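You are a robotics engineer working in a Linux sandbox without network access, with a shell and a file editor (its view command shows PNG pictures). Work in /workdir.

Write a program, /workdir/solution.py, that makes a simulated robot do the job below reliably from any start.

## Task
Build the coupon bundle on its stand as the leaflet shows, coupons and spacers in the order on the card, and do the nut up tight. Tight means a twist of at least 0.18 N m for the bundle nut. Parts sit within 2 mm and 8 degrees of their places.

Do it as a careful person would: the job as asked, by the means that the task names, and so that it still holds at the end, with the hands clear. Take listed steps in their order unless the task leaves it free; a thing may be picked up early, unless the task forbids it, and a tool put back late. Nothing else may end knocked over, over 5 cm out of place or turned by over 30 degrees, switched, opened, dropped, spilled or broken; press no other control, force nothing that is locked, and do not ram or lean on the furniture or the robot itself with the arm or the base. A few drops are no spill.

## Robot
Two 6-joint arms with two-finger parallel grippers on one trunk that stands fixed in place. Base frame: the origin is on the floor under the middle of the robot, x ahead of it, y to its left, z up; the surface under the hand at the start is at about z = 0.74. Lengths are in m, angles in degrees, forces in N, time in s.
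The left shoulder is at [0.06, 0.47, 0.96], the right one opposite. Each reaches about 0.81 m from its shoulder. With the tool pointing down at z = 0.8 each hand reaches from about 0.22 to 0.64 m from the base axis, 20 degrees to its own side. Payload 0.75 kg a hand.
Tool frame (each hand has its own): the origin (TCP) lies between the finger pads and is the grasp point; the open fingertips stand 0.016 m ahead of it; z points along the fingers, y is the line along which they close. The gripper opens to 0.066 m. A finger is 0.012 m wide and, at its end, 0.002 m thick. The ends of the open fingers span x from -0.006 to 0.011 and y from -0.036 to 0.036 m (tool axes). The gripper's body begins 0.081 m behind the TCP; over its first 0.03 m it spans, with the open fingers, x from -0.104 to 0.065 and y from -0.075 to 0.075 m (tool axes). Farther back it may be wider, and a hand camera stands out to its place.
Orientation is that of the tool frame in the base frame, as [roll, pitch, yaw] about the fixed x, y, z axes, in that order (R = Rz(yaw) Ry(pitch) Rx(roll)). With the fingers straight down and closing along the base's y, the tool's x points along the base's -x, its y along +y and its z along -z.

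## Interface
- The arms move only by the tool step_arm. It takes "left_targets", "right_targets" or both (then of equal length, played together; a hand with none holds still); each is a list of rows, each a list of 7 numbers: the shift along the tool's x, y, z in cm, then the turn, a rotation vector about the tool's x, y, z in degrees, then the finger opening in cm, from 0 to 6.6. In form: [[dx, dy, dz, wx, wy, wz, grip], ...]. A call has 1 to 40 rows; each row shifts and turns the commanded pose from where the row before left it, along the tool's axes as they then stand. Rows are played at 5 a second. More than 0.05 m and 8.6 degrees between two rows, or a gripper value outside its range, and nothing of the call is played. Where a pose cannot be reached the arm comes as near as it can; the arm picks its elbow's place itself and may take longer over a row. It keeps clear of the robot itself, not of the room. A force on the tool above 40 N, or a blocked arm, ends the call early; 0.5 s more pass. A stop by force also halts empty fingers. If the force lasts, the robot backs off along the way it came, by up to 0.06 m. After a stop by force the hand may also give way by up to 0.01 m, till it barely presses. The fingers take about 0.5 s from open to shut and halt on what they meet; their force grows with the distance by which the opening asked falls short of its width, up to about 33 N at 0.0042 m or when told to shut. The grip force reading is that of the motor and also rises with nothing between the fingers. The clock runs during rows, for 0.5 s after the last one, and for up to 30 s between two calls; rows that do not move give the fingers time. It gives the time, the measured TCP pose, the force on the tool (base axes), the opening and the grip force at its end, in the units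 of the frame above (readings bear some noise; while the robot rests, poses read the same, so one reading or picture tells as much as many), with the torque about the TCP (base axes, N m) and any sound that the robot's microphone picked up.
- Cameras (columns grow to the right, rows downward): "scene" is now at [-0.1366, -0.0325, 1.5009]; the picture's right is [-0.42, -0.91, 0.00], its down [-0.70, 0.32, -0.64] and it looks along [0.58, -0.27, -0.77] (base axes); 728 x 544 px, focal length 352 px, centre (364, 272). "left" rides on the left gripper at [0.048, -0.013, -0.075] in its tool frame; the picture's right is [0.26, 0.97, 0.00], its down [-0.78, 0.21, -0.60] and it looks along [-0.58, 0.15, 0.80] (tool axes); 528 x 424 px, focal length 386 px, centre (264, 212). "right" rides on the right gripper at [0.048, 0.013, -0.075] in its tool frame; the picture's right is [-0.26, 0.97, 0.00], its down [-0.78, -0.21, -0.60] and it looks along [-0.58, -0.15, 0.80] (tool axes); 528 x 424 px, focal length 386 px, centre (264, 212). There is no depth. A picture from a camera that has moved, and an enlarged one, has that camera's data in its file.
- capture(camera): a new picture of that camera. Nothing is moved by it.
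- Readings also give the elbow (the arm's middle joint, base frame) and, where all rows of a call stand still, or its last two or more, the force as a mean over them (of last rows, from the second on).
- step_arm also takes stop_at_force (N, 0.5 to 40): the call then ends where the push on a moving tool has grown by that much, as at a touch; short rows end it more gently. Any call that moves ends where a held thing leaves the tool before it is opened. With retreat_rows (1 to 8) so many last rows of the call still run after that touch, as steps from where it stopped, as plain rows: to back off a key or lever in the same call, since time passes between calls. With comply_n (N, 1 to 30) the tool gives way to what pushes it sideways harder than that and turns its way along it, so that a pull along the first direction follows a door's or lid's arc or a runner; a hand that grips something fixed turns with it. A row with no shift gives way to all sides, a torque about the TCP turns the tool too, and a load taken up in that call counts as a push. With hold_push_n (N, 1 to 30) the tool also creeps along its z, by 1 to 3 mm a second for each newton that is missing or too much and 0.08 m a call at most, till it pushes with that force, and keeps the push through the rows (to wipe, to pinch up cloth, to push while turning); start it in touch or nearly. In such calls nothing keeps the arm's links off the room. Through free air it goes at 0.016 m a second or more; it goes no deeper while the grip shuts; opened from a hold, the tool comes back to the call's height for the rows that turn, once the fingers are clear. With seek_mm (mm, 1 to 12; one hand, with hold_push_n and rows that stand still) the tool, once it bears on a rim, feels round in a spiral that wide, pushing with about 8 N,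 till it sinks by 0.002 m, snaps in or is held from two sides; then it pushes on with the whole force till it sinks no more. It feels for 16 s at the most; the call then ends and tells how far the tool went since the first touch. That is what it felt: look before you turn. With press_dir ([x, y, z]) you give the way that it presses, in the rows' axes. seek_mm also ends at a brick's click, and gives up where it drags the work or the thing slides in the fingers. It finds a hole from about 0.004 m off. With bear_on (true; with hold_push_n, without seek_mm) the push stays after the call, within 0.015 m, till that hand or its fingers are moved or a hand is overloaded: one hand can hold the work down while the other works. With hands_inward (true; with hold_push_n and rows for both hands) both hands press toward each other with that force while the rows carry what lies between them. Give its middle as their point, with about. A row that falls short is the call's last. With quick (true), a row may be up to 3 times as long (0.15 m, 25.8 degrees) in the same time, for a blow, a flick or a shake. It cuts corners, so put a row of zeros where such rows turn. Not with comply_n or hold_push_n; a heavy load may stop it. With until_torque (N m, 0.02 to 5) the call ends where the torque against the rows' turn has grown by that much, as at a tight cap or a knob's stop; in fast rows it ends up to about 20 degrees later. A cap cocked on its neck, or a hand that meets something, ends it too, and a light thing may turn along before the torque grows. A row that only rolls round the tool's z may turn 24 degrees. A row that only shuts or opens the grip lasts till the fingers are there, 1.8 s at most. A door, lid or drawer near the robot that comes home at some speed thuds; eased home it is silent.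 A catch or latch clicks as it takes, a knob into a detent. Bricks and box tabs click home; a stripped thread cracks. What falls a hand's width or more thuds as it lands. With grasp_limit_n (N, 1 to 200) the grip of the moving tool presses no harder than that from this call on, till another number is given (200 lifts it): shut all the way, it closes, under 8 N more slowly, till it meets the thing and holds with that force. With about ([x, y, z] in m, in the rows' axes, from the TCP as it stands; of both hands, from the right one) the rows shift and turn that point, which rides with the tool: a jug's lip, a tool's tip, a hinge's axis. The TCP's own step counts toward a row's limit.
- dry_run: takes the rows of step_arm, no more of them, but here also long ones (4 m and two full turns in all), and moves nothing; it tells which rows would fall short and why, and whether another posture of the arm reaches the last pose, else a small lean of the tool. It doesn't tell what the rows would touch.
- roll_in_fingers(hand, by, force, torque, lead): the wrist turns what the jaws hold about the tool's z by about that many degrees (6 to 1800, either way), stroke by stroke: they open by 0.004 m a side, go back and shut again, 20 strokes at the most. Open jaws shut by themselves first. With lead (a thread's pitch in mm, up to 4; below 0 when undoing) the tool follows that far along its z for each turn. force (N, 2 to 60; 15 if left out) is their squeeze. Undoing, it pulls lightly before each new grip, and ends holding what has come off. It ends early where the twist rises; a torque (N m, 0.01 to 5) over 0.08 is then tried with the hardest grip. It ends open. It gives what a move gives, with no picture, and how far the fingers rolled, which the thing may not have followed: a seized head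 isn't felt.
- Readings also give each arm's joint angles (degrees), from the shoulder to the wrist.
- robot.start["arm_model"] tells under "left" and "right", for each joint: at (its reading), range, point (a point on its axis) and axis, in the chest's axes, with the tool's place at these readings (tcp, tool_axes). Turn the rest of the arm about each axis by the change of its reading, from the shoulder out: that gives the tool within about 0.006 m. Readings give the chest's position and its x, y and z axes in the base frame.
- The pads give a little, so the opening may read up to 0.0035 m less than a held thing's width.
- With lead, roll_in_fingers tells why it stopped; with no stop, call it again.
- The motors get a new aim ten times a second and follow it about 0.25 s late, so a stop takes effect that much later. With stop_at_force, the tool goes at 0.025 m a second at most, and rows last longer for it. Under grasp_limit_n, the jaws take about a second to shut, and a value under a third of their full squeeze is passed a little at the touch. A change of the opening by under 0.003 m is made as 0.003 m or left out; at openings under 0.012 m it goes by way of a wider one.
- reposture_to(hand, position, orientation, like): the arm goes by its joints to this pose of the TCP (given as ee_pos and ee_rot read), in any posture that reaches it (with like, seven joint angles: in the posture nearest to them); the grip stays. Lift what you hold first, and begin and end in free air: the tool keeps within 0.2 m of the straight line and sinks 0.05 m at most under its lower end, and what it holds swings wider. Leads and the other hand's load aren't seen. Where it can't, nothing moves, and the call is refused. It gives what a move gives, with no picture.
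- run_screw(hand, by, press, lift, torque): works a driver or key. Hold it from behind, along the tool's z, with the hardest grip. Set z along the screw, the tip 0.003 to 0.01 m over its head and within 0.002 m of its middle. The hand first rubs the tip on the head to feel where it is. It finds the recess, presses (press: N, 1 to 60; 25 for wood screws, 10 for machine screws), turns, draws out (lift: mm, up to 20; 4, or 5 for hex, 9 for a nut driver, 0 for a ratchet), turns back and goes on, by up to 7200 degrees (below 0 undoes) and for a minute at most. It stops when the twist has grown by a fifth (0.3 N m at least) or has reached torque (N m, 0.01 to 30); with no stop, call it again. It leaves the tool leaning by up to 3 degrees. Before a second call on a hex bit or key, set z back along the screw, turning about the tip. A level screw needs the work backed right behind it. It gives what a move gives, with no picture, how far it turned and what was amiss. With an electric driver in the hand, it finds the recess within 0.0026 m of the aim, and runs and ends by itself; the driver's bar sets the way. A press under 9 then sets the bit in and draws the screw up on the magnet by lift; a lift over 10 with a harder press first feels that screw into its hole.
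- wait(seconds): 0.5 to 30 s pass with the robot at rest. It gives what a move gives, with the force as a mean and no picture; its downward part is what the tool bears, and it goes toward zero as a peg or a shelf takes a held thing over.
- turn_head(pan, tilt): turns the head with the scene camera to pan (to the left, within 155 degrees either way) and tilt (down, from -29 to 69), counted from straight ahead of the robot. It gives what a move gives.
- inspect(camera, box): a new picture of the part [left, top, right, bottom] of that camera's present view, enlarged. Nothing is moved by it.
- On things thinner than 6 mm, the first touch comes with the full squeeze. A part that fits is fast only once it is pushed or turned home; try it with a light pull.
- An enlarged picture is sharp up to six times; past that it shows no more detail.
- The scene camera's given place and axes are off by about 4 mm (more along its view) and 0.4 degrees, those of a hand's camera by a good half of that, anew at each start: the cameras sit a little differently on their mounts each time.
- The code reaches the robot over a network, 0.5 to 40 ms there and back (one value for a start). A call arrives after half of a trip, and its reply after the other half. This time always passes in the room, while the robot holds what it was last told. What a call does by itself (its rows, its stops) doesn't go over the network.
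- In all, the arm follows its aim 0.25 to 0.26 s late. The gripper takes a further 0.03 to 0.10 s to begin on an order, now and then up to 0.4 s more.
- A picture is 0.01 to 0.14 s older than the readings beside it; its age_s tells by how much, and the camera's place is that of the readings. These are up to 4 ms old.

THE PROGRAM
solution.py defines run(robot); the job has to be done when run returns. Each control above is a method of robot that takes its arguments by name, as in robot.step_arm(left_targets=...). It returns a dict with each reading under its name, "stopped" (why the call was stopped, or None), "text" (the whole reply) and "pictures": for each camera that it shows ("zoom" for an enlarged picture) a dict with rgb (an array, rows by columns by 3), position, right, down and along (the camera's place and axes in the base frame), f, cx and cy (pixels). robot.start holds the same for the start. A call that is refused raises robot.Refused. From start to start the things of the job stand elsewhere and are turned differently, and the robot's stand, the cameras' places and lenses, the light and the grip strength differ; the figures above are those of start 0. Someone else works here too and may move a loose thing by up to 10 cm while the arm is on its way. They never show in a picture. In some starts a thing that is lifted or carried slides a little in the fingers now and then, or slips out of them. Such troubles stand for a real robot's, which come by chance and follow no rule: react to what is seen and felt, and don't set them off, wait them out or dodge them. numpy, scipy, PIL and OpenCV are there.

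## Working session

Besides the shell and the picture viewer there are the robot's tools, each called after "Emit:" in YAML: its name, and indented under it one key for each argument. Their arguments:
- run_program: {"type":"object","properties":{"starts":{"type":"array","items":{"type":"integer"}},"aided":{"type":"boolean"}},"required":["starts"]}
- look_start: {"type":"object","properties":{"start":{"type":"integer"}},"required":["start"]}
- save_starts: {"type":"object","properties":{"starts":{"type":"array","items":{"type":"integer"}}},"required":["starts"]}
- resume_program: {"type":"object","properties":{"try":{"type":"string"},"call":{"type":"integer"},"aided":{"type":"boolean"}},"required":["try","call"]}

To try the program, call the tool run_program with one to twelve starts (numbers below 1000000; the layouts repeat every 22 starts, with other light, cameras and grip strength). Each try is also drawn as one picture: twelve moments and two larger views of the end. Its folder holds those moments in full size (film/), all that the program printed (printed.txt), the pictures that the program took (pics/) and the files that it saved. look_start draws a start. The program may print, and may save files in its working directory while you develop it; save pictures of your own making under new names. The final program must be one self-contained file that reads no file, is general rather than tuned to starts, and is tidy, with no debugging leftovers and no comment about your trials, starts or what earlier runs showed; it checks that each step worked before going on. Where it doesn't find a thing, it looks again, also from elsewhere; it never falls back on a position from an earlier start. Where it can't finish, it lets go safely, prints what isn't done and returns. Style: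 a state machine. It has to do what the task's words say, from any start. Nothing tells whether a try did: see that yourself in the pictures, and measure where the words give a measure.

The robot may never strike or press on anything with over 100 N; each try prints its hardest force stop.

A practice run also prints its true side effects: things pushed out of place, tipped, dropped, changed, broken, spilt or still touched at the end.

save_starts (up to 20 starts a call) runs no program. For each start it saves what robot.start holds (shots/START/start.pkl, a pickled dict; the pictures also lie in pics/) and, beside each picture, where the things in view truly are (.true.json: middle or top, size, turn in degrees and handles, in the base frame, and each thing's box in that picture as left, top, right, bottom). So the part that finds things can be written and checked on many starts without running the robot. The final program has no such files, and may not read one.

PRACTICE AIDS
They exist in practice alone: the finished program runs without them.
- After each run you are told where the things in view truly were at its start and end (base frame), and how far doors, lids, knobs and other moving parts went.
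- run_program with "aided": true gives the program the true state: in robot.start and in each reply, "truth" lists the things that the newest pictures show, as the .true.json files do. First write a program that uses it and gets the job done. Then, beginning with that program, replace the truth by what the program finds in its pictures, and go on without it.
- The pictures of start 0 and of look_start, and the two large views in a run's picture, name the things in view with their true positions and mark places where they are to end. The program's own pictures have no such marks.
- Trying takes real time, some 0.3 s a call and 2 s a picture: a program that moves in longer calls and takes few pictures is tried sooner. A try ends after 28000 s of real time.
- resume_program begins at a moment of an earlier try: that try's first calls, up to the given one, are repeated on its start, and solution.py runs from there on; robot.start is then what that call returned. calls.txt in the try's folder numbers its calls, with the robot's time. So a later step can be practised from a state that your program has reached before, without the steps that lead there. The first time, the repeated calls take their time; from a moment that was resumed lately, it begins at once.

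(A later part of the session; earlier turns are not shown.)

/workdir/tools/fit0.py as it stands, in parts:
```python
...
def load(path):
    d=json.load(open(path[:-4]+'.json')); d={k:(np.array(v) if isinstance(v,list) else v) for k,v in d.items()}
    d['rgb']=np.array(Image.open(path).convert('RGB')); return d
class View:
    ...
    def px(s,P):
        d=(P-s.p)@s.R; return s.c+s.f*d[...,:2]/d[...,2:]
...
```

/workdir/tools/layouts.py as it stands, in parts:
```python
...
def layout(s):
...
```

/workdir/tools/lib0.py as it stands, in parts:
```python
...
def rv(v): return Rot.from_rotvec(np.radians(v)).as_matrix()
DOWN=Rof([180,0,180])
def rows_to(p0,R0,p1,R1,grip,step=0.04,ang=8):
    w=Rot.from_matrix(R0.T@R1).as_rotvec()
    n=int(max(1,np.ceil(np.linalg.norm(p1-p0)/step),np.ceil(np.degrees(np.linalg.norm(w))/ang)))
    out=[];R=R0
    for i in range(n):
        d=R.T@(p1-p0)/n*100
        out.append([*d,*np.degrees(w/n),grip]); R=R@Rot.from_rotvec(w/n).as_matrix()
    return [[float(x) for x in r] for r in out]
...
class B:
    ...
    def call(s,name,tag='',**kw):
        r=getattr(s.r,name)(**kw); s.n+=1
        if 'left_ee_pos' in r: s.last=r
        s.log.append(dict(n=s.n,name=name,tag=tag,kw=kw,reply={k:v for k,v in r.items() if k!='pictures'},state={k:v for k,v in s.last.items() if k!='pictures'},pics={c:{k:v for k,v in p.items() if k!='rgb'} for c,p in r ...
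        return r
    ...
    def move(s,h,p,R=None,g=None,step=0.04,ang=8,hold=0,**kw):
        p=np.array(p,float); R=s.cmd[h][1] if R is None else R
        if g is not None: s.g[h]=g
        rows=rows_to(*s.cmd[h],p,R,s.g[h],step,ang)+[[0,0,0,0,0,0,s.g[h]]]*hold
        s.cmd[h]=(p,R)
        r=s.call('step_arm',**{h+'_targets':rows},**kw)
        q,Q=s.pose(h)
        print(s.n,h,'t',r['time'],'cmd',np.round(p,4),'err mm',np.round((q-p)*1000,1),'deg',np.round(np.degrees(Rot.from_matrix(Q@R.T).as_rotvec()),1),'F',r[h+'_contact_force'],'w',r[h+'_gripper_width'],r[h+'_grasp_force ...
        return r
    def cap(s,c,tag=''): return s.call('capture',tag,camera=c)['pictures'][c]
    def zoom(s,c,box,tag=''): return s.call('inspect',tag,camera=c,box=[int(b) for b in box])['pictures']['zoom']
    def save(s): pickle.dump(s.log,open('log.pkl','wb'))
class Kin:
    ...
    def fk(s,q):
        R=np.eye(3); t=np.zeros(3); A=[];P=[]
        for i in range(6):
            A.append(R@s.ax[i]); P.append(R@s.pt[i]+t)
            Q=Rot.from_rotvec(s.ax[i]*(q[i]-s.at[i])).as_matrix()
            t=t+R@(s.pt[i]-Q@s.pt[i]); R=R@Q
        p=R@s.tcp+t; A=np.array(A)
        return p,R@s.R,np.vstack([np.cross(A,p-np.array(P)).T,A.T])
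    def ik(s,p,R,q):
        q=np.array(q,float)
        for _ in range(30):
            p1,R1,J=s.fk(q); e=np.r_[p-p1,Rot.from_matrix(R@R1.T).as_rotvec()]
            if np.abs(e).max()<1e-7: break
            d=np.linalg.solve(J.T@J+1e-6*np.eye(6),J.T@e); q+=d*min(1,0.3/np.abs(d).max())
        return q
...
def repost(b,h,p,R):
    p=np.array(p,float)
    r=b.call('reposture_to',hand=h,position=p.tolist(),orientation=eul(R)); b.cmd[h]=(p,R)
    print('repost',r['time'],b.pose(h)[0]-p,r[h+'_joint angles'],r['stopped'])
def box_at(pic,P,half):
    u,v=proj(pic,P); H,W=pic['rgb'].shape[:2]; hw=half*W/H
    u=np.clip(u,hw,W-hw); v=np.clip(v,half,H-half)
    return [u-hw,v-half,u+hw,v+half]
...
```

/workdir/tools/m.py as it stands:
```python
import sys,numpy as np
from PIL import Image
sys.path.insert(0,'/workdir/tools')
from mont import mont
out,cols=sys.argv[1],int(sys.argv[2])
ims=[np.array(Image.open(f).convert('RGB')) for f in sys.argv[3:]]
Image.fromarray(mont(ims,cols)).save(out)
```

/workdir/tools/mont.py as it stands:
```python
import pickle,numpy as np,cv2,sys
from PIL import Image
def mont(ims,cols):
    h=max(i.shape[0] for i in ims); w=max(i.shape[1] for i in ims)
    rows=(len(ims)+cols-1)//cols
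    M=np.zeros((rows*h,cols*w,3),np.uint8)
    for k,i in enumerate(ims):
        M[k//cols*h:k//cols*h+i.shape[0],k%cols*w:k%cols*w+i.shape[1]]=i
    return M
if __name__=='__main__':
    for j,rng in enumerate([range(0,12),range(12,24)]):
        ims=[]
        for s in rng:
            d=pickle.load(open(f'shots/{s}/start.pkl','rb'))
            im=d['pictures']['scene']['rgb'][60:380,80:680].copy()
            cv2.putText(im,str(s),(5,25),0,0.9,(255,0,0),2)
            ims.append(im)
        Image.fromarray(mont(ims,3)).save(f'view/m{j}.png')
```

View /workdir/view/a.png

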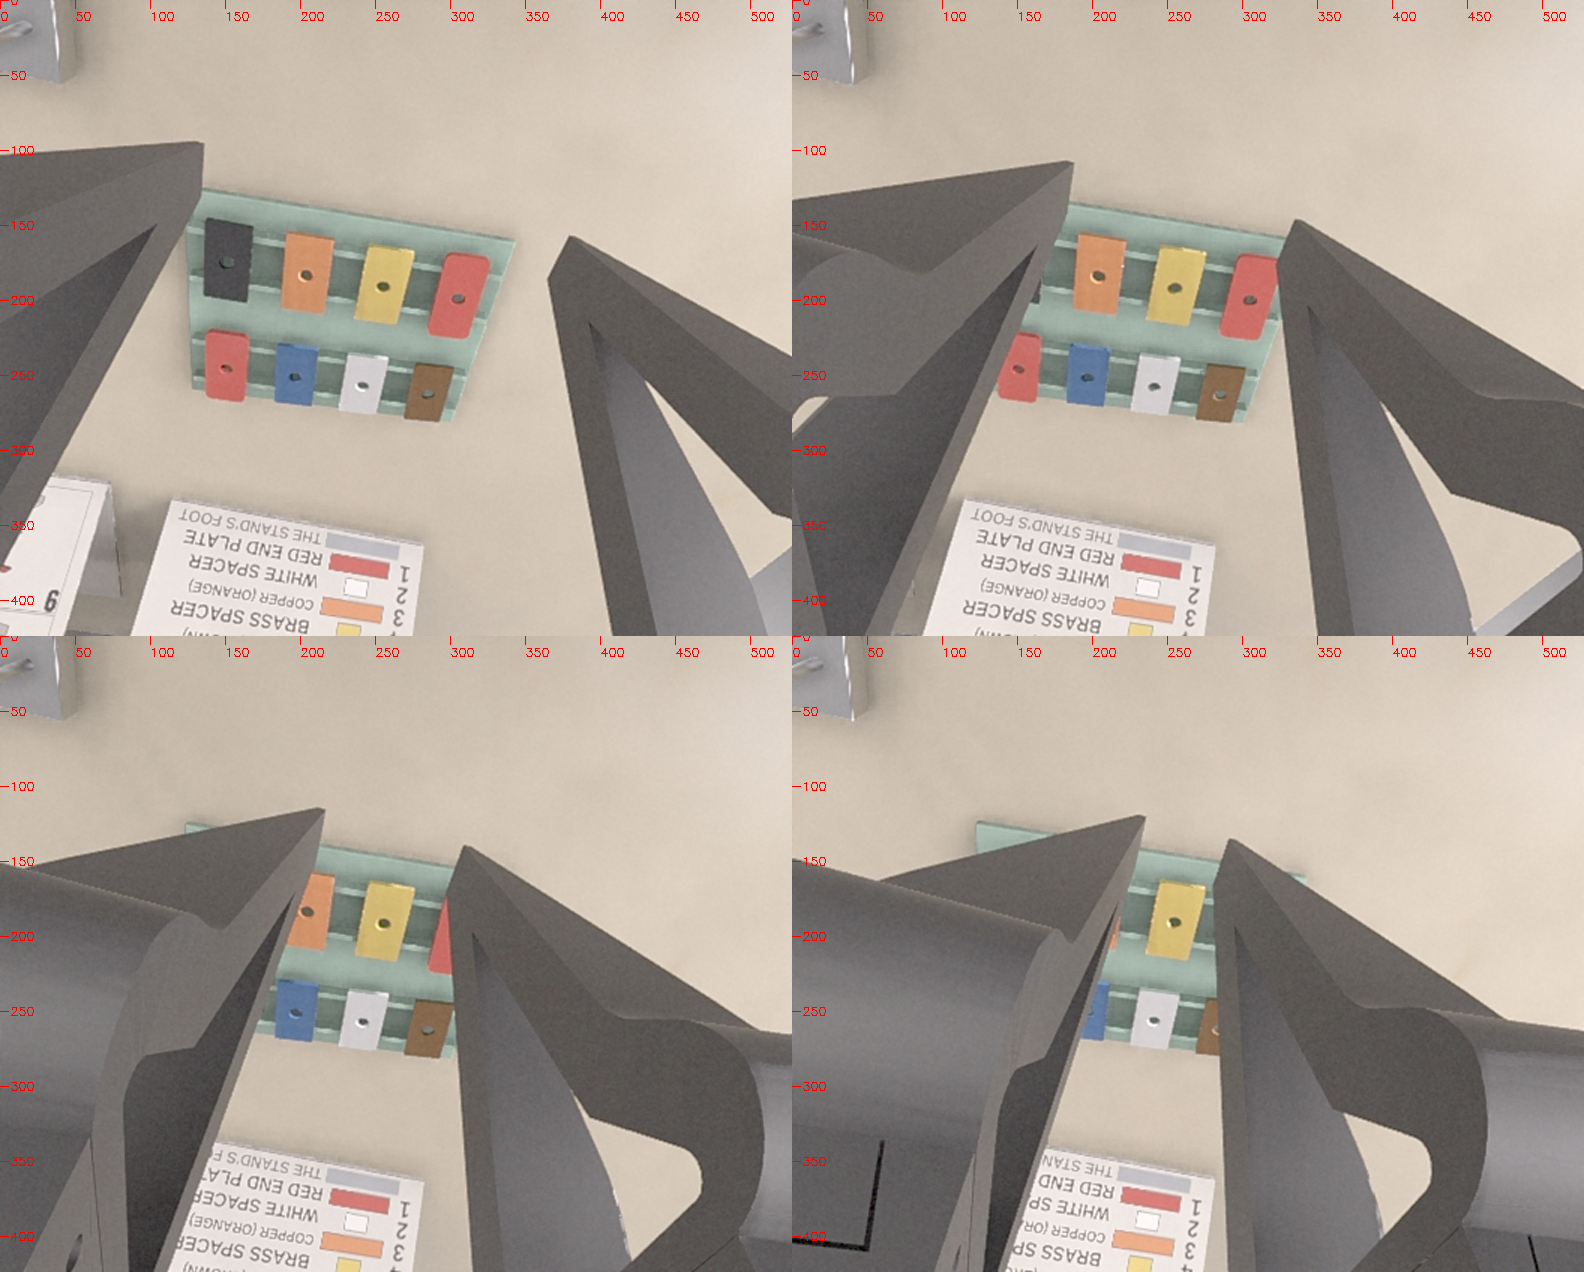

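View /workdir/view/b.png

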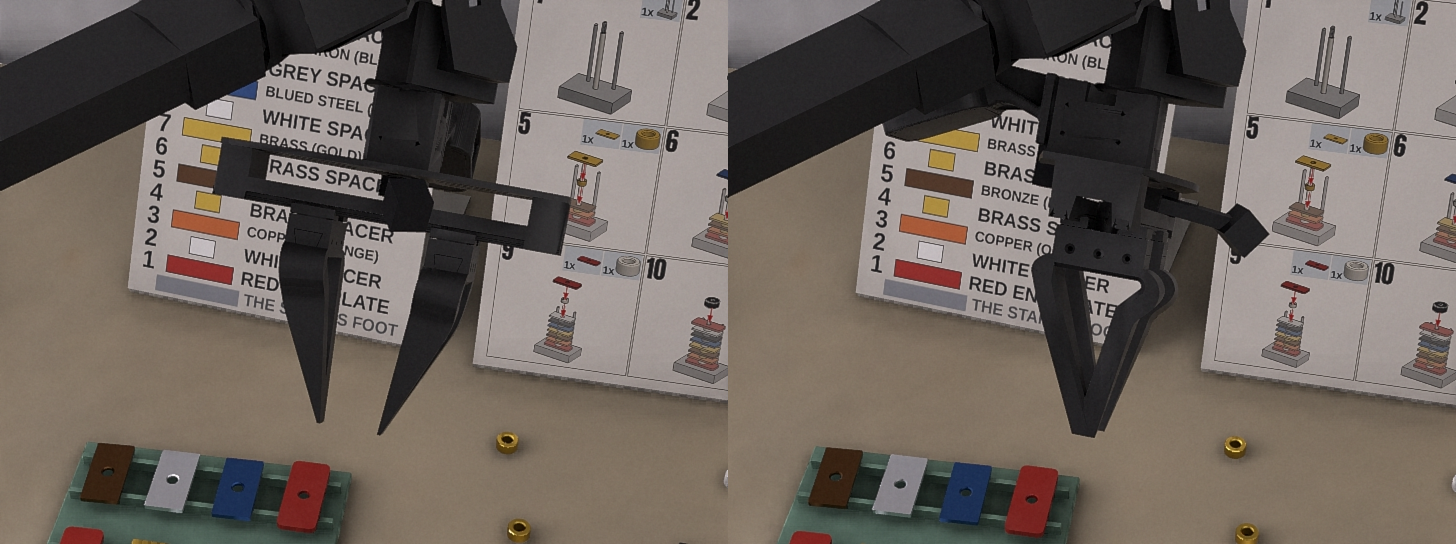

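```bash
cd /workdir; cat > tools/cal_finger.py <<'EOF'
import sys,pickle,glob; sys.path.insert(0,'/workdir/tools')
from fit0 import *; from mont import mont
def Rof(r): return Rot.from_euler('xyz',r,degrees=True).as_matrix()
def toolview(pic,st,h):
    v=View(pic); R=Rof(st[h+'_ee_rot']); p=np.array(st[h+'_ee_pos']); v.R=R.T@v.R; v.p=R.T@(v.p-p); v.w=st[h+'_gripper_width']; return v
views=[];group=[]
log=pickle.load(open('/workdir/runs/005_start5/log.pkl','rb'))
for k,n in (('003',3),('005',5),('008',7),('010',9)):
    views.append(toolview(load(f'/workdir/runs/005_start5/pics/{k}_left.png'),log[n-1]['state'],'left')); group.append(0)
v=views[0]
def tri(us):
    def res(x): return np.concatenate([views[i].px(np.array([x[0],s*(x[1]+views[i].w/2),x[2]]))-u for i,s,u in us])
    r=least_squares(res,[0,0,0.016]); return r.x*1000,np.abs(r.fun).max()
print(tri([(0,-1,(136,95.5)),(3,-1,(235,120.5)),(0,1,(379,157)),(3,1,(291,135))]))
print(tri([(0,-1,(135,124)),(0,1,(365,186)),(3,1,(281,165))]))
for s in range(24):
    st=pickle.load(open(f'/workdir/shots/{s}/start.pkl','rb'))
    o=[]
    for h in('left','right'):
        pic=st['pictures'][h]; v=toolview({k:np.array(x) if isinstance(x,list) else x for k,x in pic.items()},st,h)
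        o+=[v.p*1000,v.R[:,2],round(v.f,1)]
    if s<8: print(s,*o)
print(st['pictures']['left']['position'],st['pictures']['left']['along'])
EOF
python3 tools/cal_finger.py
```

```text
(array([ 3.6481,  1.6156, 25.9908]), np.float64(6.154823364728941))
(array([-5.8099,  1.4888, 25.8294]), np.float64(6.0824412098143625))
0 [ 47.6483 -12.2706 -75.297 ] [-0.5765  0.1535  0.8026] 385.9 [ 48.318   13.0433 -74.522 ] [-0.5772 -0.1511  0.8025] 385.9
1 [ 47.5942 -12.9308 -74.7047] [-0.5778  0.1511  0.8021] 385.9 [ 47.2346  12.6007 -74.5702] [-0.5782 -0.1536  0.8013] 385.9
2 [ 47.5033 -12.719  -75.3021] [-0.5765  0.1534  0.8026] 385.9 [ 47.3855  12.9827 -74.344 ] [-0.5775 -0.1529  0.8019] 385.9
3 [ 47.4331 -12.9677 -74.992 ] [-0.579   0.1511  0.8012] 385.9 [ 47.2389  12.6026 -74.1032] [-0.5792 -0.1532  0.8006] 385.9
4 [ 47.4956 -12.7912 -74.6542] [-0.5761  0.156   0.8024] 385.9 [ 47.5706  12.8424 -74.6786] [-0.5764 -0.1509  0.8031] 385.9
5 [ 48.0588 -12.2664 -75.0098] [-0.5778  0.1517  0.802 ] 385.9 [ 47.7415  12.3141 -74.6725] [-0.5775 -0.1534  0.8019] 385.9
6 [ 47.6125 -12.7067 -75.0633] [-0.576   0.1527  0.803 ] 385.9 [ 47.4274  13.2112 -74.5824] [-0.5751 -0.1532  0.8036] 385.9
7 [ 47.7361 -12.6397 -74.9495] [-0.5751  0.1527  0.8037] 385.9 [ 47.6458  12.1999 -74.3899] [-0.5753 -0.1532  0.8035] 385.9
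[0.2906 0.0927 1.1109] [ 0.5669  0.1657 -0.807 ]
```

```bash
cd /workdir; cat > tools/cal_finger.py <<'EOF'
import sys,pickle,glob; sys.path.insert(0,'/workdir/tools')
from fit0 import *; from mont import mont
def Rof(r): return Rot.from_euler('xyz',r,degrees=True).as_matrix()
def toolview(pic,st,h):
    v=View(pic); R=Rof(st[h+'_ee_rot']); p=np.array(st[h+'_ee_pos']); v.R=R.T@v.R; v.p=R.T@(v.p-p); v.w=st[h+'_gripper_width']; return v
views=[];group=[]
log=pickle.load(open('/workdir/runs/005_start5/log.pkl','rb'))
for k,n in (('003',3),('005',5),('008',7),('010',9)):
    views.append(toolview(load(f'/workdir/runs/005_start5/pics/{k}_left.png'),log[n-1]['state'],'left')); group.append(0)
# hand-picked: A tip inner corner, A2 outer, B, points on the outer edge and on the inner far edge
pts={'A':[(0,-1,(136,95.5)),(3,-1,(235,120.5)),(0,1,(379,157)),(3,1,(291,135))],'B':[(0,-1,(135,124)),(0,1,(365,186)),(3,1,(281,165))]}
lin={'D':[(0,-1,(0,103)),(0,1,(527,236)),(3,-1,(58,163)),(3,1,(475,255)),(1,-1,(0,133)),(1,1,(527,259))],'C':[(0,-1,(0,380)),(0,1,(407,423)),(3,-1,(152,423)),(3,1,(298,423)),(1,-1,(78,423)),(1,1,(350,423))]}
def P(i,s,x): return np.array([x[0],s*(x[1]+views[i].w/2),x[2]])
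def res(x):
    t=x[:3]; A,B,D,C=x[3:6],np.r_[x[6:8],x[5]],np.r_[x[8:10],-0.04],np.r_[x[10:12],-0.04]; o=[]
    for k,X in (('A',A),('B',B)):
        for i,s,u in pts[k]: o+=list(views[i].px(P(i,s,X)+t)-u)
    for k,X,Y in (('D',A+[0,0.001,0],D),('C',B,C)):
        for i,s,u in lin[k]:
            a,b=views[i].px(P(i,s,X)+t),views[i].px(P(i,s,Y)+t); d=(b-a)/np.linalg.norm(b-a); e=u-a; o.append(d[0]*e[1]-d[1]*e[0])
    return np.r_[o,(A[2]-0.016)*1e4,(A[0]+B[0])*1e3]
r=least_squares(res,np.r_[0,0,0,.004,0,.016,-.004,0,.03,.02,-.02,.002]); print(r.x*1000,r.fun.round(1))
EOF
python3 tools/cal_finger.py; python3 - <<'EOF'
from PIL import Image; import numpy as np,cv2,sys
sys.path.insert(0,'/workdir/tools'); from mont import mont
im=np.array(Image.open('/workdir/runs/005_start5/pics/003_left.png').convert('RGB')).astype(float); im=(255*(im/255)**0.5).astype(np.uint8)
z=np.array(Image.open('/workdir/runs/005_start5/pics/013_zoom.png').convert('RGB')).astype(float); z=(255*(z/255)**0.5).astype(np.uint8)
a=cv2.resize(im[80:144,90:170],None,fx=6.6,fy=6.6,interpolation=cv2.INTER_CUBIC); b=cv2.resize(im[144:208,340:420],None,fx=6.6,fy=6.6,interpolation=cv2.INTER_CUBIC)
Image.fromarray(mont([a,b,z],3)).save('/workdir/view/a.png')
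EOF
```

```text
[  1.0631  -1.1254   5.5938   4.6329   0.6197  16.      -4.6329   0.5497  15.6064  26.9039 -22.0171   4.4505] [ 0.7  0.8  0.3 -0.5  0.2 -1.1  2.1 -0.7 -0.3  5.1  0.5 -3.2  2.2 -1.8  2.7 -1.1 -0.2  1.6  0.9  1.5  3.9  3.4 -0.3 -8.2 -5.9  2.3 -0.  -0. ]
```

View /workdir/view/a.png

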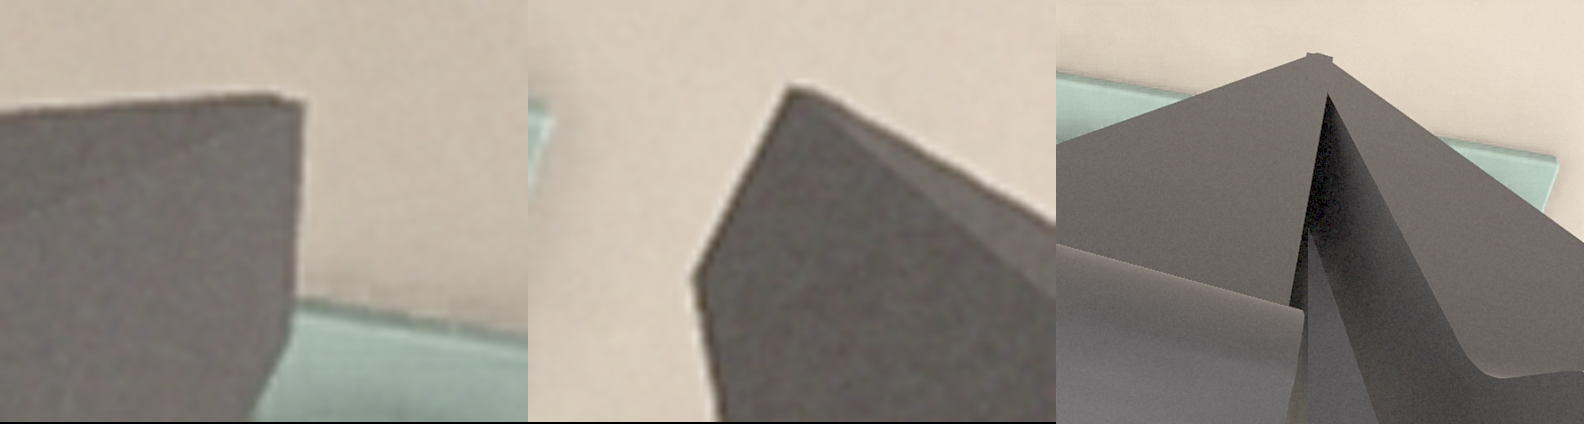

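```bash
cd /workdir; cat >> tools/lib0.py <<'EOF'
SH={'left':np.array([0.06,0.47,0.96]),'right':np.array([0.06,-0.47,0.96])}
def solve(K,h,p,R):
    d=p-SH[h]; az=np.arctan2(d[1],d[0]); yaw=np.arctan2(R[0,1]*-1,R[1,1])
    for s in(1,-1):
        q=K.ik(p,R,[-az,0.4,1.2,0,1.5,(yaw-az+np.pi)%(2*np.pi)-np.pi]); q[5]=(q[5]+np.pi)%(2*np.pi)-np.pi
        p1,R1,_=K.fk(q)
        if np.linalg.norm(p1-p)<1e-4 and (q>K.rng[:,0]+0.1).all() and (q<K.rng[:,1]-0.1).all() and q[2]>0.3: return q
def jmove(b,K,h,q0,q1,hold=2,g=None):
    if g is not None: b.g[h]=g
    for n in range(2,41):
        P=[K.fk(q0+(q1-q0)*(t*t*(3-2*t)))[:2] for t in np.linspace(0,1,n+1)]
        rows=[[*(100*A.T@(c-a)),*Rot.from_matrix(A.T@C).as_rotvec(degrees=True),b.g[h]] for (a,A),(c,C) in zip(P,P[1:])]
        r=np.array(rows)
        if np.linalg.norm(r[:,:3],axis=1).max()<4 and np.linalg.norm(r[:,3:6],axis=1).max()<8.3: break
    b.cmd[h]=P[-1]
    rows=r.tolist()+[[0,0,0,0,0,0,b.g[h]]]*min(hold,40-n)
    return b.call('step_arm',**{h+'_targets':rows})
EOF
cat > tools/e8.py <<'EOF'
def run(robot):
    b=B(robot); rng=np.random.default_rng(1)
    L=rows_to(*b.cmd['left'],np.array([0.24,0.5,1.05]),DOWN,6.6); R=rows_to(*b.cmd['right'],np.array([0.24,-0.5,1.05]),DOWN,6.6)
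    n=max(len(L),len(R)); z=[0,0,0,0,0,0,6.6]
    b.call('step_arm',left_targets=L+[z]*(n-len(L)),right_targets=R+[z]*(n-len(R)))
    b.call('turn_head',pan=-5,tilt=43)
    T=b.call('capture',camera='scene')['truth']+robot.start['truth']
    S=np.array([t for t in T if t['name']=='coupon stand'][0]['centre'])
    h=min(SH,key=lambda k:np.linalg.norm(SH[k]-S)); K=Kin(robot.start['arm_model'][h])
    p=np.array([0.3,SH[h][1]*0.7,0.95]); repost(b,h,p,DOWN); q=solve(K,h,p,DOWN)
    for g in(6.6,5.1,2.6,1.5):
        b.move(h,p,DOWN,g=g,hold=6); b.cap(h,'finger')
    b.move(h,p,DOWN,g=6.6,hold=3)
    def view(P,yaw,lean,up,side=0):
        R=rv([0,0,yaw])@DOWN@rv([0,-lean,0]); cam=np.array([0.048,0,-0.075]); d=R@np.array([-0.48,0,0.88])
        e=P-d*(up-(R@(-cam))[2])/-d[2]; return e-R@cam+R[:,1]*side,R
    def go(p,R,q):
        q1=solve(K,h,p,R)
        if q1 is None: return None
        if abs(q1[5]-q[5])>2.4: qm=(q+q1)/2; jmove(b,K,h,q,qm,0); q=qm
        jmove(b,K,h,q,q1,3); return q1
    az=np.degrees(np.arctan2(*(S-SH[h])[1::-1])); k=0
    for yaw,lean in[(0,0),(0,0),(0,15),(0,30),(40,15),(80,0),(130,0),(130,-15),(80,20),(40,0),(0,0),(-40,0),(-80,-15),(-130,0),(-80,20),(-40,30),(0,-15),(0,0),(10,0),(0,0)]:
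        p,R=view(np.array([*S[:2],0.80]),az+yaw,lean,0.11+0.04*(k%2),rng.uniform(-.02,.02)); k+=1
        q1=go(p,R,q)
        if q1 is None: continue
        q=q1; b.cap(h,'stand')
    seen=[]
    for t in T:
        P=np.array(t['centre'])
        if t['name'] in('coupon stand','spacer board','ribbed board') or np.linalg.norm((P-SH[h])[:2])>0.7 or np.linalg.norm((P-S)[:2])<0.15 or any(np.linalg.norm(P-s)<0.06 for s in seen): continue
        seen.append(P); az=np.degrees(np.arctan2(*(P-SH[h])[1::-1]))
        for lean in(0,15,25):
            p,R=view(P,az+rng.uniform(-30,30),lean,0.07)
            if solve(K,h,p,R) is not None and solve(K,h,p+[0,0,0.11],R) is not None: break
        else: continue
        q=go(p+[0,0,0.11],R,q); q=go(p,R,q); r=b.cap(h,t['name']); b.zoom(h,box_at(r,P,110 if 'spacer' in t['name'] else 130),t['name'])
        q=go(p+[0,0,0.11],R,q)
    pickle.dump((T,robot.start['arm_model']),open('truth.pkl','wb'))
    b.save()
EOF
sed -i "s/^        print(s.n,h,'t'/        if VERB: print(s.n,h,'t'/; s/^DOWN=Rof(\[180,0,180\])/DOWN=Rof([180,0,180]); VERB=False/" tools/lib0.py
cat tools/lib0.py tools/e8.py > solution.py; python3 - <<'EOF'
import pickle,sys; sys.path.insert(0,'/workdir/tools')
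from lib0 import *
st=pickle.load(open('/workdir/shots/5/start.pkl','rb'))
for h in SH:
    K=Kin(st['arm_model'][h]); print(K.ax,K.pt,np.degrees(K.at))
    for yaw in(-150,-60,0,60,150):
        q=solve(K,h,np.array([0.33,0.0,0.9]),rv([0,0,yaw])@DOWN); print(h,yaw,None if q is None else np.degrees(q))
EOF
```

```text
[[ 0.     0.    -1.   ]
 [ 0.544  0.839  0.   ]
 [ 0.544  0.839  0.   ]
 [-0.828  0.538  0.159]
 [ 0.544  0.839  0.001]
 [ 0.016 -0.012  1.   ]] [[0.06  0.47  0.912]
 [0.06  0.47  0.96 ]
 [0.123 0.429 1.257]
 [0.288 0.322 1.225]
 [0.371 0.268 1.209]
 [0.369 0.269 1.104]] [32.98  2.93 96.2  -0.06 82.01 32.82]
left -150 [ 60.13   42.059  56.215  -0.043  81.73  -89.91 ]
left -60 [60.125 42.069 56.197  0.002 81.787  0.078]
left 0 [60.121 42.062 56.21   0.044 81.759 60.069]
left 60 [ 60.122  42.051  56.23    0.046  81.704 120.069]
left 150 [  60.128   42.049   56.234   -0.018   81.682 -149.916]
[[ 0.     0.     1.   ]
 [-0.88   0.475  0.   ]
 [-0.88   0.475  0.   ]
 [ 0.468  0.867  0.171]
 [-0.88   0.475  0.002]
 [-0.013 -0.02  -1.   ]] [[ 0.06  -0.47   0.912]
 [ 0.06  -0.47   0.96 ]
 [ 0.144 -0.314  1.209]
 [ 0.238 -0.141  1.243]
 [ 0.285 -0.054  1.26 ]
 [ 0.283 -0.056  1.156]] [ 61.62  24.25  55.92   0.09 101.18  61.27]
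right -150 [  60.124   42.053   56.215   -0.025   81.691 -149.916]
right -60 [ 60.115  42.059  56.202   0.039  81.714 120.066]
right 0 [60.116 42.076 56.172  0.038 81.774 60.066]
right 60 [60.122 42.084 56.157 -0.003 81.803  0.078]
right 150 [ 60.128  42.067  56.189  -0.049  81.742 -89.909]
```

```bash
cd /workdir; python3 - <<'EOF'
s=open('tools/lib0.py').read()
s=s.replace("    for s in(1,-1):\n        q=K.ik(p,R,[-az,0.4,1.2,0,1.5,(yaw-az+np.pi)%(2*np.pi)-np.pi])","    for s in(K.ax[0,2],):\n        q=K.ik(p,R,[s*az,0.4,1.2,0,1.5,(-s*(yaw-az)+np.pi)%(2*np.pi)-np.pi])")
open('tools/lib0.py','w').write(s)
EOF
cat tools/lib0.py tools/e8.py > solution.py
```

```text
(no output)
```

Emit:
run_program:
  starts: [5,11,29,24]
  aided: true

```text
start 5: the program ran to its end; ended at 98 s after 78 calls; force stops 0; side effects: none; picture: runs/013_start5/film.png
truly, at the start (base frame, m): coupon stand middle [0.33, 0.11, 0.798], turned 3.0 degrees; end plate middle [0.525, 0.231, 0.756], turned 5.0 degrees; copper coupon middle [0.441, 0.266, 0.756], turned 6.0 degrees; brass spacer middle [0.493, 0.112, 0.744], turned 68.0 degrees; bronze coupon middle [0.511, 0.362, 0.756], turned 8.0 degrees; brass coupon middle [0.436, 0.31, 0.756], turned 5.0 degrees; plastic spacer middle [0.556, -0.22, 0.744], turned 20.0 degrees; blued steel coupon middle [0.52, 0.275, 0.756], turned 7.0 degrees; steel spacer middle [0.523, -0.335, 0.744], turned -32.0 degrees; cast iron coupon middle [0.445, 0.223, 0.756], turned 4.0 degrees; steel spacer middle [0.435, -0.285, 0.744], turned -52.0 degrees; aluminium coupon middle [0.516, 0.319, 0.756], turned 6.0 degrees; plastic spacer middle [0.627, -0.04, 0.744], turned -176.0 degrees; end plate middle [0.431, 0.354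, 0.756], turned 7.0 degrees; bundle nut middle [0.629, -0.233, 0.747], turned 170.0 degrees; ribbed board middle [0.478, 0.292, 0.747], turned -84.0 degrees
truly, at the end (base frame, m): coupon stand middle [0.33, 0.11, 0.798], turned 3.0 degrees; end plate middle [0.525, 0.231, 0.756], turned 5.0 degrees; copper coupon middle [0.441, 0.266, 0.756], turned 6.0 degrees; bronze coupon middle [0.511, 0.362, 0.756], turned 8.0 degrees; brass coupon middle [0.436, 0.31, 0.756], turned 5.0 degrees; blued steel coupon middle [0.52, 0.275, 0.756], turned 7.0 degrees; cast iron coupon middle [0.445, 0.223, 0.756], turned 4.0 degrees; steel spacer middle [0.435, -0.285, 0.744], turned -52.0 degrees; aluminium coupon middle [0.516, 0.319, 0.756], turned 6.0 degrees; end plate middle [0.431, 0.354, 0.756], turned 7.0 degrees; bundle nut middle [0.629, -0.233, 0.747], turned 170.0 degrees; ribbed board middle [0.478, 0.292, 0.747], turned -84.0 degrees; order card middle [0.797, 0.311, 0.873], turned -92.0 degrees
repost 5.6 [-0.001  0.001 -0.001] [30.3, -10.8, 0.0, 123.7, 0.0, 67.4, 30.1] None

start 11: the program ran to its end; ended at 87 s after 68 calls; force stops 0; side effects: none; picture: runs/013_start11/film.png
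truly, at the start (base frame, m): coupon stand middle [0.343, -0.216, 0.798], turned 133.0 degrees; end plate middle [0.448, 0.216, 0.756], turned -23.0 degrees; plastic spacer middle [0.475, -0.03, 0.744], turned -12.0 degrees; copper coupon middle [0.39, 0.287, 0.756], turned -22.0 degrees; brass spacer middle [0.342, -0.013, 0.744], turned 147.0 degrees; bronze coupon middle [0.497, 0.339, 0.756], turned -20.0 degrees; brass spacer middle [0.534, 0.063, 0.744], turned 180.0 degrees; brass coupon middle [0.406, 0.328, 0.756], turned -23.0 degrees; plastic spacer middle [0.572, 0.069, 0.744], turned 140.0 degrees; blued steel coupon middle [0.464, 0.257, 0.756], turned -21.0 degrees; steel spacer middle [0.477, 0.124, 0.744], turned -25.0 degrees; cast iron coupon middle [0.373, 0.246, 0.756], turned -24.0 degrees; steel spacer middle [0.553, -0.316, 0.744], turned 157.0 degrees; aluminium coupon middle [0.48, 0.298, 0.756], turned -22.0 degrees; plastic spacer middle [0.625, 0.069, 0.744], turned 114.0 degrees; end plate middle [0.422, 0.369, 0.756], turned -21.0 degrees
truly, at the end (base frame, m): coupon stand middle [0.343, -0.216, 0.798], turned 133.0 degrees; end plate middle [0.448, 0.216, 0.756], turned -23.0 degrees; copper coupon middle [0.39, 0.287, 0.756], turned -22.0 degrees; bronze coupon middle [0.497, 0.339, 0.756], turned -20.0 degrees; brass spacer middle [0.534, 0.063, 0.744], turned 180.0 degrees; brass coupon middle [0.406, 0.328, 0.756], turned -23.0 degrees; blued steel coupon middle [0.464, 0.257, 0.756], turned -21.0 degrees; steel spacer middle [0.477, 0.124, 0.744], turned -25.0 degrees; cast iron coupon middle [0.373, 0.246, 0.756], turned -24.0 degrees; steel spacer middle [0.553, -0.316, 0.744], turned 157.0 degrees; aluminium coupon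 middle [0.48, 0.298, 0.756], turned -22.0 degrees; end plate middle [0.422, 0.369, 0.756], turned -21.0 degrees; bundle nut middle [0.46, 0.036, 0.747], turned 2.0 degrees; spacer board middle [0.51, -0.15, 0.743], turned -90.0 degrees; retained sample bottle middle [0.82, -0.4, 0.829], turned -80.0 degrees; beaker middle [0.8, -0.51, 0.802], turned -105.0 degrees
repost 5.5 [-0.    -0.002 -0.001] [30.1, -10.8, 0.0, 123.8, 0.2, 67.3, 30.0] None

start 29: the program ran to its end; ended at 118 s after 88 calls; force stops 0; side effects: none; picture: runs/013_start29/film.png
truly, at the start (base frame, m): coupon stand middle [0.335, 0.129, 0.798], turned -30.0 degrees; end plate middle [0.616, 0.242, 0.756], turned 10.0 degrees; plastic spacer middle [0.396, -0.171, 0.744], turned 21.0 degrees; copper coupon middle [0.53, 0.271, 0.756], turned 11.0 degrees; brass spacer middle [0.435, -0.091, 0.744], turned -150.0 degrees; bronze coupon middle [0.592, 0.372, 0.756], turned 13.0 degrees; brass spacer middle [0.458, 0.148, 0.744], turned 63.0 degrees; brass coupon middle [0.521, 0.314, 0.756], turned 10.0 degrees; plastic spacer middle [0.553, 0.025, 0.744], turned 46.0 degrees; blued steel coupon middle [0.608, 0.286, 0.756], turned 12.0 degrees; steel spacer middle [0.445, -0.261, 0.744], turned 156.0 degrees; cast iron coupon middle [0.538, 0.227, 0.756], turned 9.0 degrees; steel spacer middle [0.589, -0.05, 0.744], turned 170.0 degrees; aluminium coupon middle [0.6, 0.329, 0.756], turned 11.0 degrees; plastic spacer middle [0.505, 0.091, 0.744], turned -7.0 degrees; end plate middle [0.513, 0.357, 0.756], turned 12.0 degrees
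truly, at the end (base frame, m): coupon stand middle [0.335, 0.129, 0.798], turned -30.0 degrees; end plate middle [0.616, 0.242, 0.756], turned 10.0 degrees; plastic spacer middle [0.396, -0.171, 0.744], turned 21.0 degrees; copper coupon middle [0.53, 0.271, 0.756], turned 11.0 degrees; brass spacer middle [0.435, -0.091, 0.744], turned -150.0 degrees; bronze coupon middle [0.592, 0.372, 0.756], turned 13.0 degrees; brass spacer middle [0.458, 0.148, 0.744], turned 63.0 degrees; brass coupon middle [0.521, 0.314, 0.756], turned 10.0 degrees; blued steel coupon middle [0.608, 0.286, 0.756], turned 12.0 degrees; steel spacer middle [0.445, -0.261, 0.744], turned 156.0 degrees; cast iron coupon middle [0.538, 0.227, 0.756], turned 9.0 degrees; aluminium coupon middle [0.6, 0.329, 0.756], turned 11.0 degrees; end plate middle [0.513, 0.357, 0.756], turned 12.0 degrees; bundle nut middle [0.397, -0.232, 0.747], turned -70.0 degrees; ribbed board middle [0.565, 0.3, 0.747], turned -79.0 degrees; order card middle [0.781, 0.359, 0.873], turned -91.0 degrees
repost 6.2 [-0.001  0.002 -0.001] [30.3, -10.8, 0.0, 123.7, 0.0, 67.5, 30.0] None

start 24: the program ran to its end; ended at 137 s after 98 calls; force stops 0; side effects: none; picture: runs/013_start24/film.png
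truly, at the start (base frame, m): coupon stand middle [0.382, -0.23, 0.798], turned 69.0 degrees; end plate middle [0.524, -0.068, 0.756], turned -7.0 degrees; plastic spacer middle [0.469, -0.251, 0.744], turned -111.0 degrees; copper coupon middle [0.449, -0.016, 0.756], turned -6.0 degrees; bronze coupon middle [0.538, 0.063, 0.756], turned -4.0 degrees; brass spacer middle [0.523, -0.241, 0.744], turned 106.0 degrees; brass coupon middle [0.454, 0.028, 0.756], turned -7.0 degrees; plastic spacer middle [0.375, -0.449, 0.744], turned -98.0 degrees; blued steel coupon middle [0.529, -0.024, 0.756], turned -5.0 degrees; steel spacer middle [0.597, -0.201, 0.744], turned -115.0 degrees; cast iron coupon middle [0.445, -0.06, 0.756], turned -8.0 degrees; steel spacer middle [0.681, -0.208, 0.744], turned 69.0 degrees; aluminium coupon middle [0.533, 0.019, 0.756], turned -6.0 degrees; plastic spacer middle [0.507, -0.569, 0.744], turned 32.0 degrees; end plate middle [0.458, 0.071, 0.756], turned -5.0 degrees; bundle nut middle [0.663, -0.458, 0.747], turned 19.0 degrees
truly, at the end (base frame, m): coupon stand middle [0.382, -0.23, 0.798], turned 69.0 degrees; end plate middle [0.524, -0.068, 0.756], turned -7.0 degrees; copper coupon middle [0.449, -0.016, 0.756], turned -6.0 degrees; bronze coupon middle [0.538, 0.063, 0.756], turned -4.0 degrees; brass coupon middle [0.454, 0.028, 0.756], turned -7.0 degrees; blued steel coupon middle [0.529, -0.024, 0.756], turned -5.0 degrees; cast iron coupon middle [0.445, -0.06, 0.756], turned -8.0 degrees; aluminium coupon middle [0.533, 0.019, 0.756], turned -6.0 degrees; end plate middle [0.458, 0.071, 0.756], turned -5.0 degrees; bundle nut middle [0.663, -0.458, 0.747], turned 19.0 degrees; spacer board middle [0.51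, -0.4, 0.743], turned -90.0 degrees; leaflet middle [0.827, -0.328, 0.873], turned -84.0 degrees; retained sample bottle middle [0.82, -0.65, 0.829], turned -80.0 degrees; beaker middle [0.8, -0.76, 0.802], turned -105.0 degrees
repost 5.6 [-0.    -0.002 -0.001] [30.1, -10.8, 0.0, 123.8, 0.1, 67.2, 29.8] None
```

```bash
cd /workdir; python3 - <<'EOF'
import sys,glob,pickle; sys.path.insert(0,'tools')
from mont import mont; from PIL import Image; import numpy as np,cv2
ims=[]
for s in (5,11,24,29):
    log=pickle.load(open(f'runs/013_start{s}/log.pkl','rb'))
    fs=sorted(glob.glob(f'runs/013_start{s}/pics/*.png'))[3:]
    L=[l for l in log if l['pics']]
    assert len(fs)==len(L)
    for f,l in zip(fs,L):
        if l['name']=='inspect':
            im=np.array(Image.open(f).convert('RGB')); im=cv2.resize(im,None,fx=0.6,fy=0.6,interpolation=cv2.INTER_AREA)
            cv2.putText(im,f"{s} {f[-12:-9]} {l['tag']}",(3,12),0,0.45,(255,255,0)); ims.append(im)
print(len(ims))
Image.fromarray(mont(ims,6)).save('view/a.png')
EOF
```

```text
24
```

View /workdir/view/a.png

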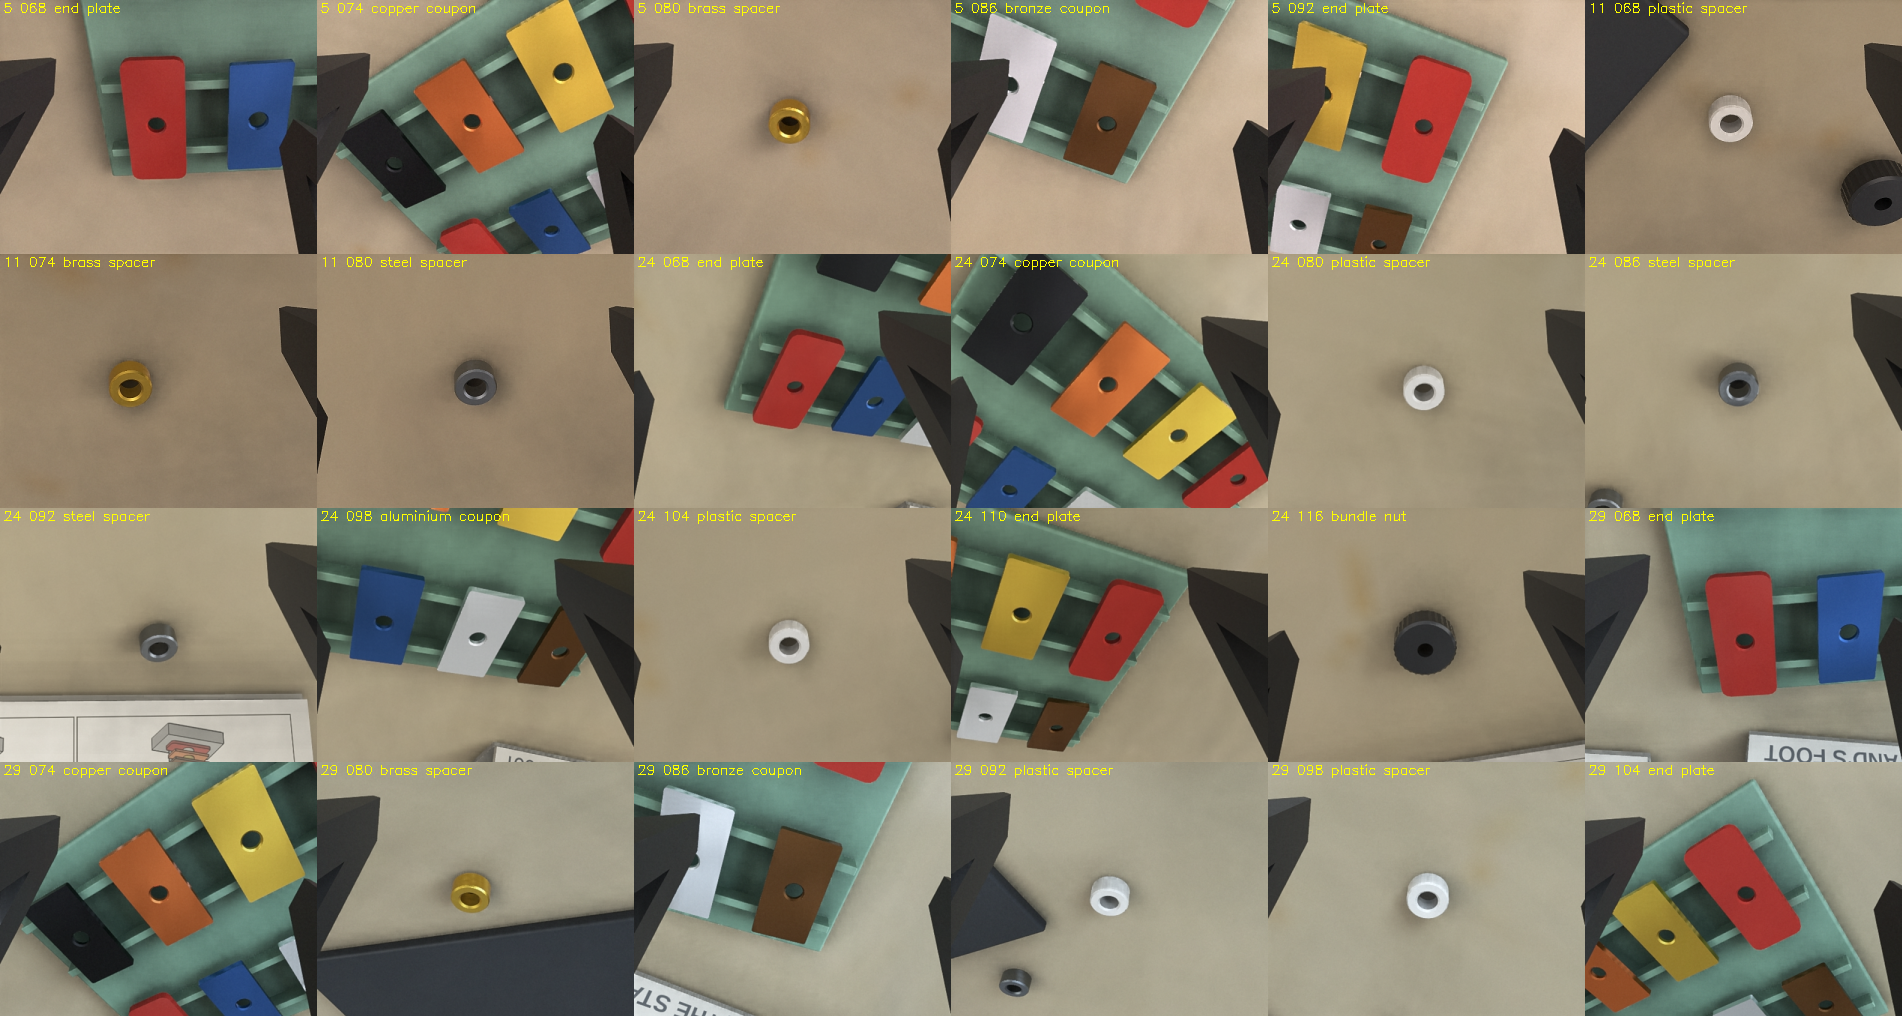

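```bash
cd /workdir; cat > tools/truth.py <<'EOF'
import pickle,glob,numpy as np,os,sys
sys.path.insert(0,'/workdir/tools')
def truth(lay):
    things={}
    for f in glob.glob('/workdir/runs/01[24]_start*/log.pkl'):
        if int(f.split('start')[1].split('/')[0])%22!=lay: continue
        for l in pickle.load(open(f,'rb')):
            for t in l['reply'].get('truth',[]): things[(t['name'],tuple(np.round(t['centre'],2)))]=t
    from layouts import layout
    for t in layout(lay):
        if not any(k[0]==t['name'] and np.linalg.norm(np.array(v['centre'])-t['centre'])<0.005 for k,v in things.items()): things[(t['name'],tuple(np.round(t['centre'],2)))]=t
    return list(things.values())
if __name__=='__main__':
  for lay in range(12):
    T=truth(lay); print(lay,len(T),[(t['name'][:6],t['centre'][:2],t['yaw'],t['tilt']) for t in T if t['name'] in('order card','leaflet','beaker','retained sample bottle')])
  print({t['name']:(t['size'],t['foot_top_z']) for t in T if t['name'] in('order card','leaflet','beaker','retained sample bottle')})
EOF
python3 tools/truth.py; python3 tools/m.py view/a.png 2 runs/012_start32/pics/012_zoom.png runs/012_start31/pics/012_zoom.png runs/012_start23/pics/006_zoom.png runs/012_start26/pics/009_zoom.png
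```

```text
0 18 []
1 17 []
2 17 []
3 19 []
4 17 []
5 18 []
6 18 []
7 17 []
8 18 []
9 16 []
10 19 []
11 17 []
{}
```

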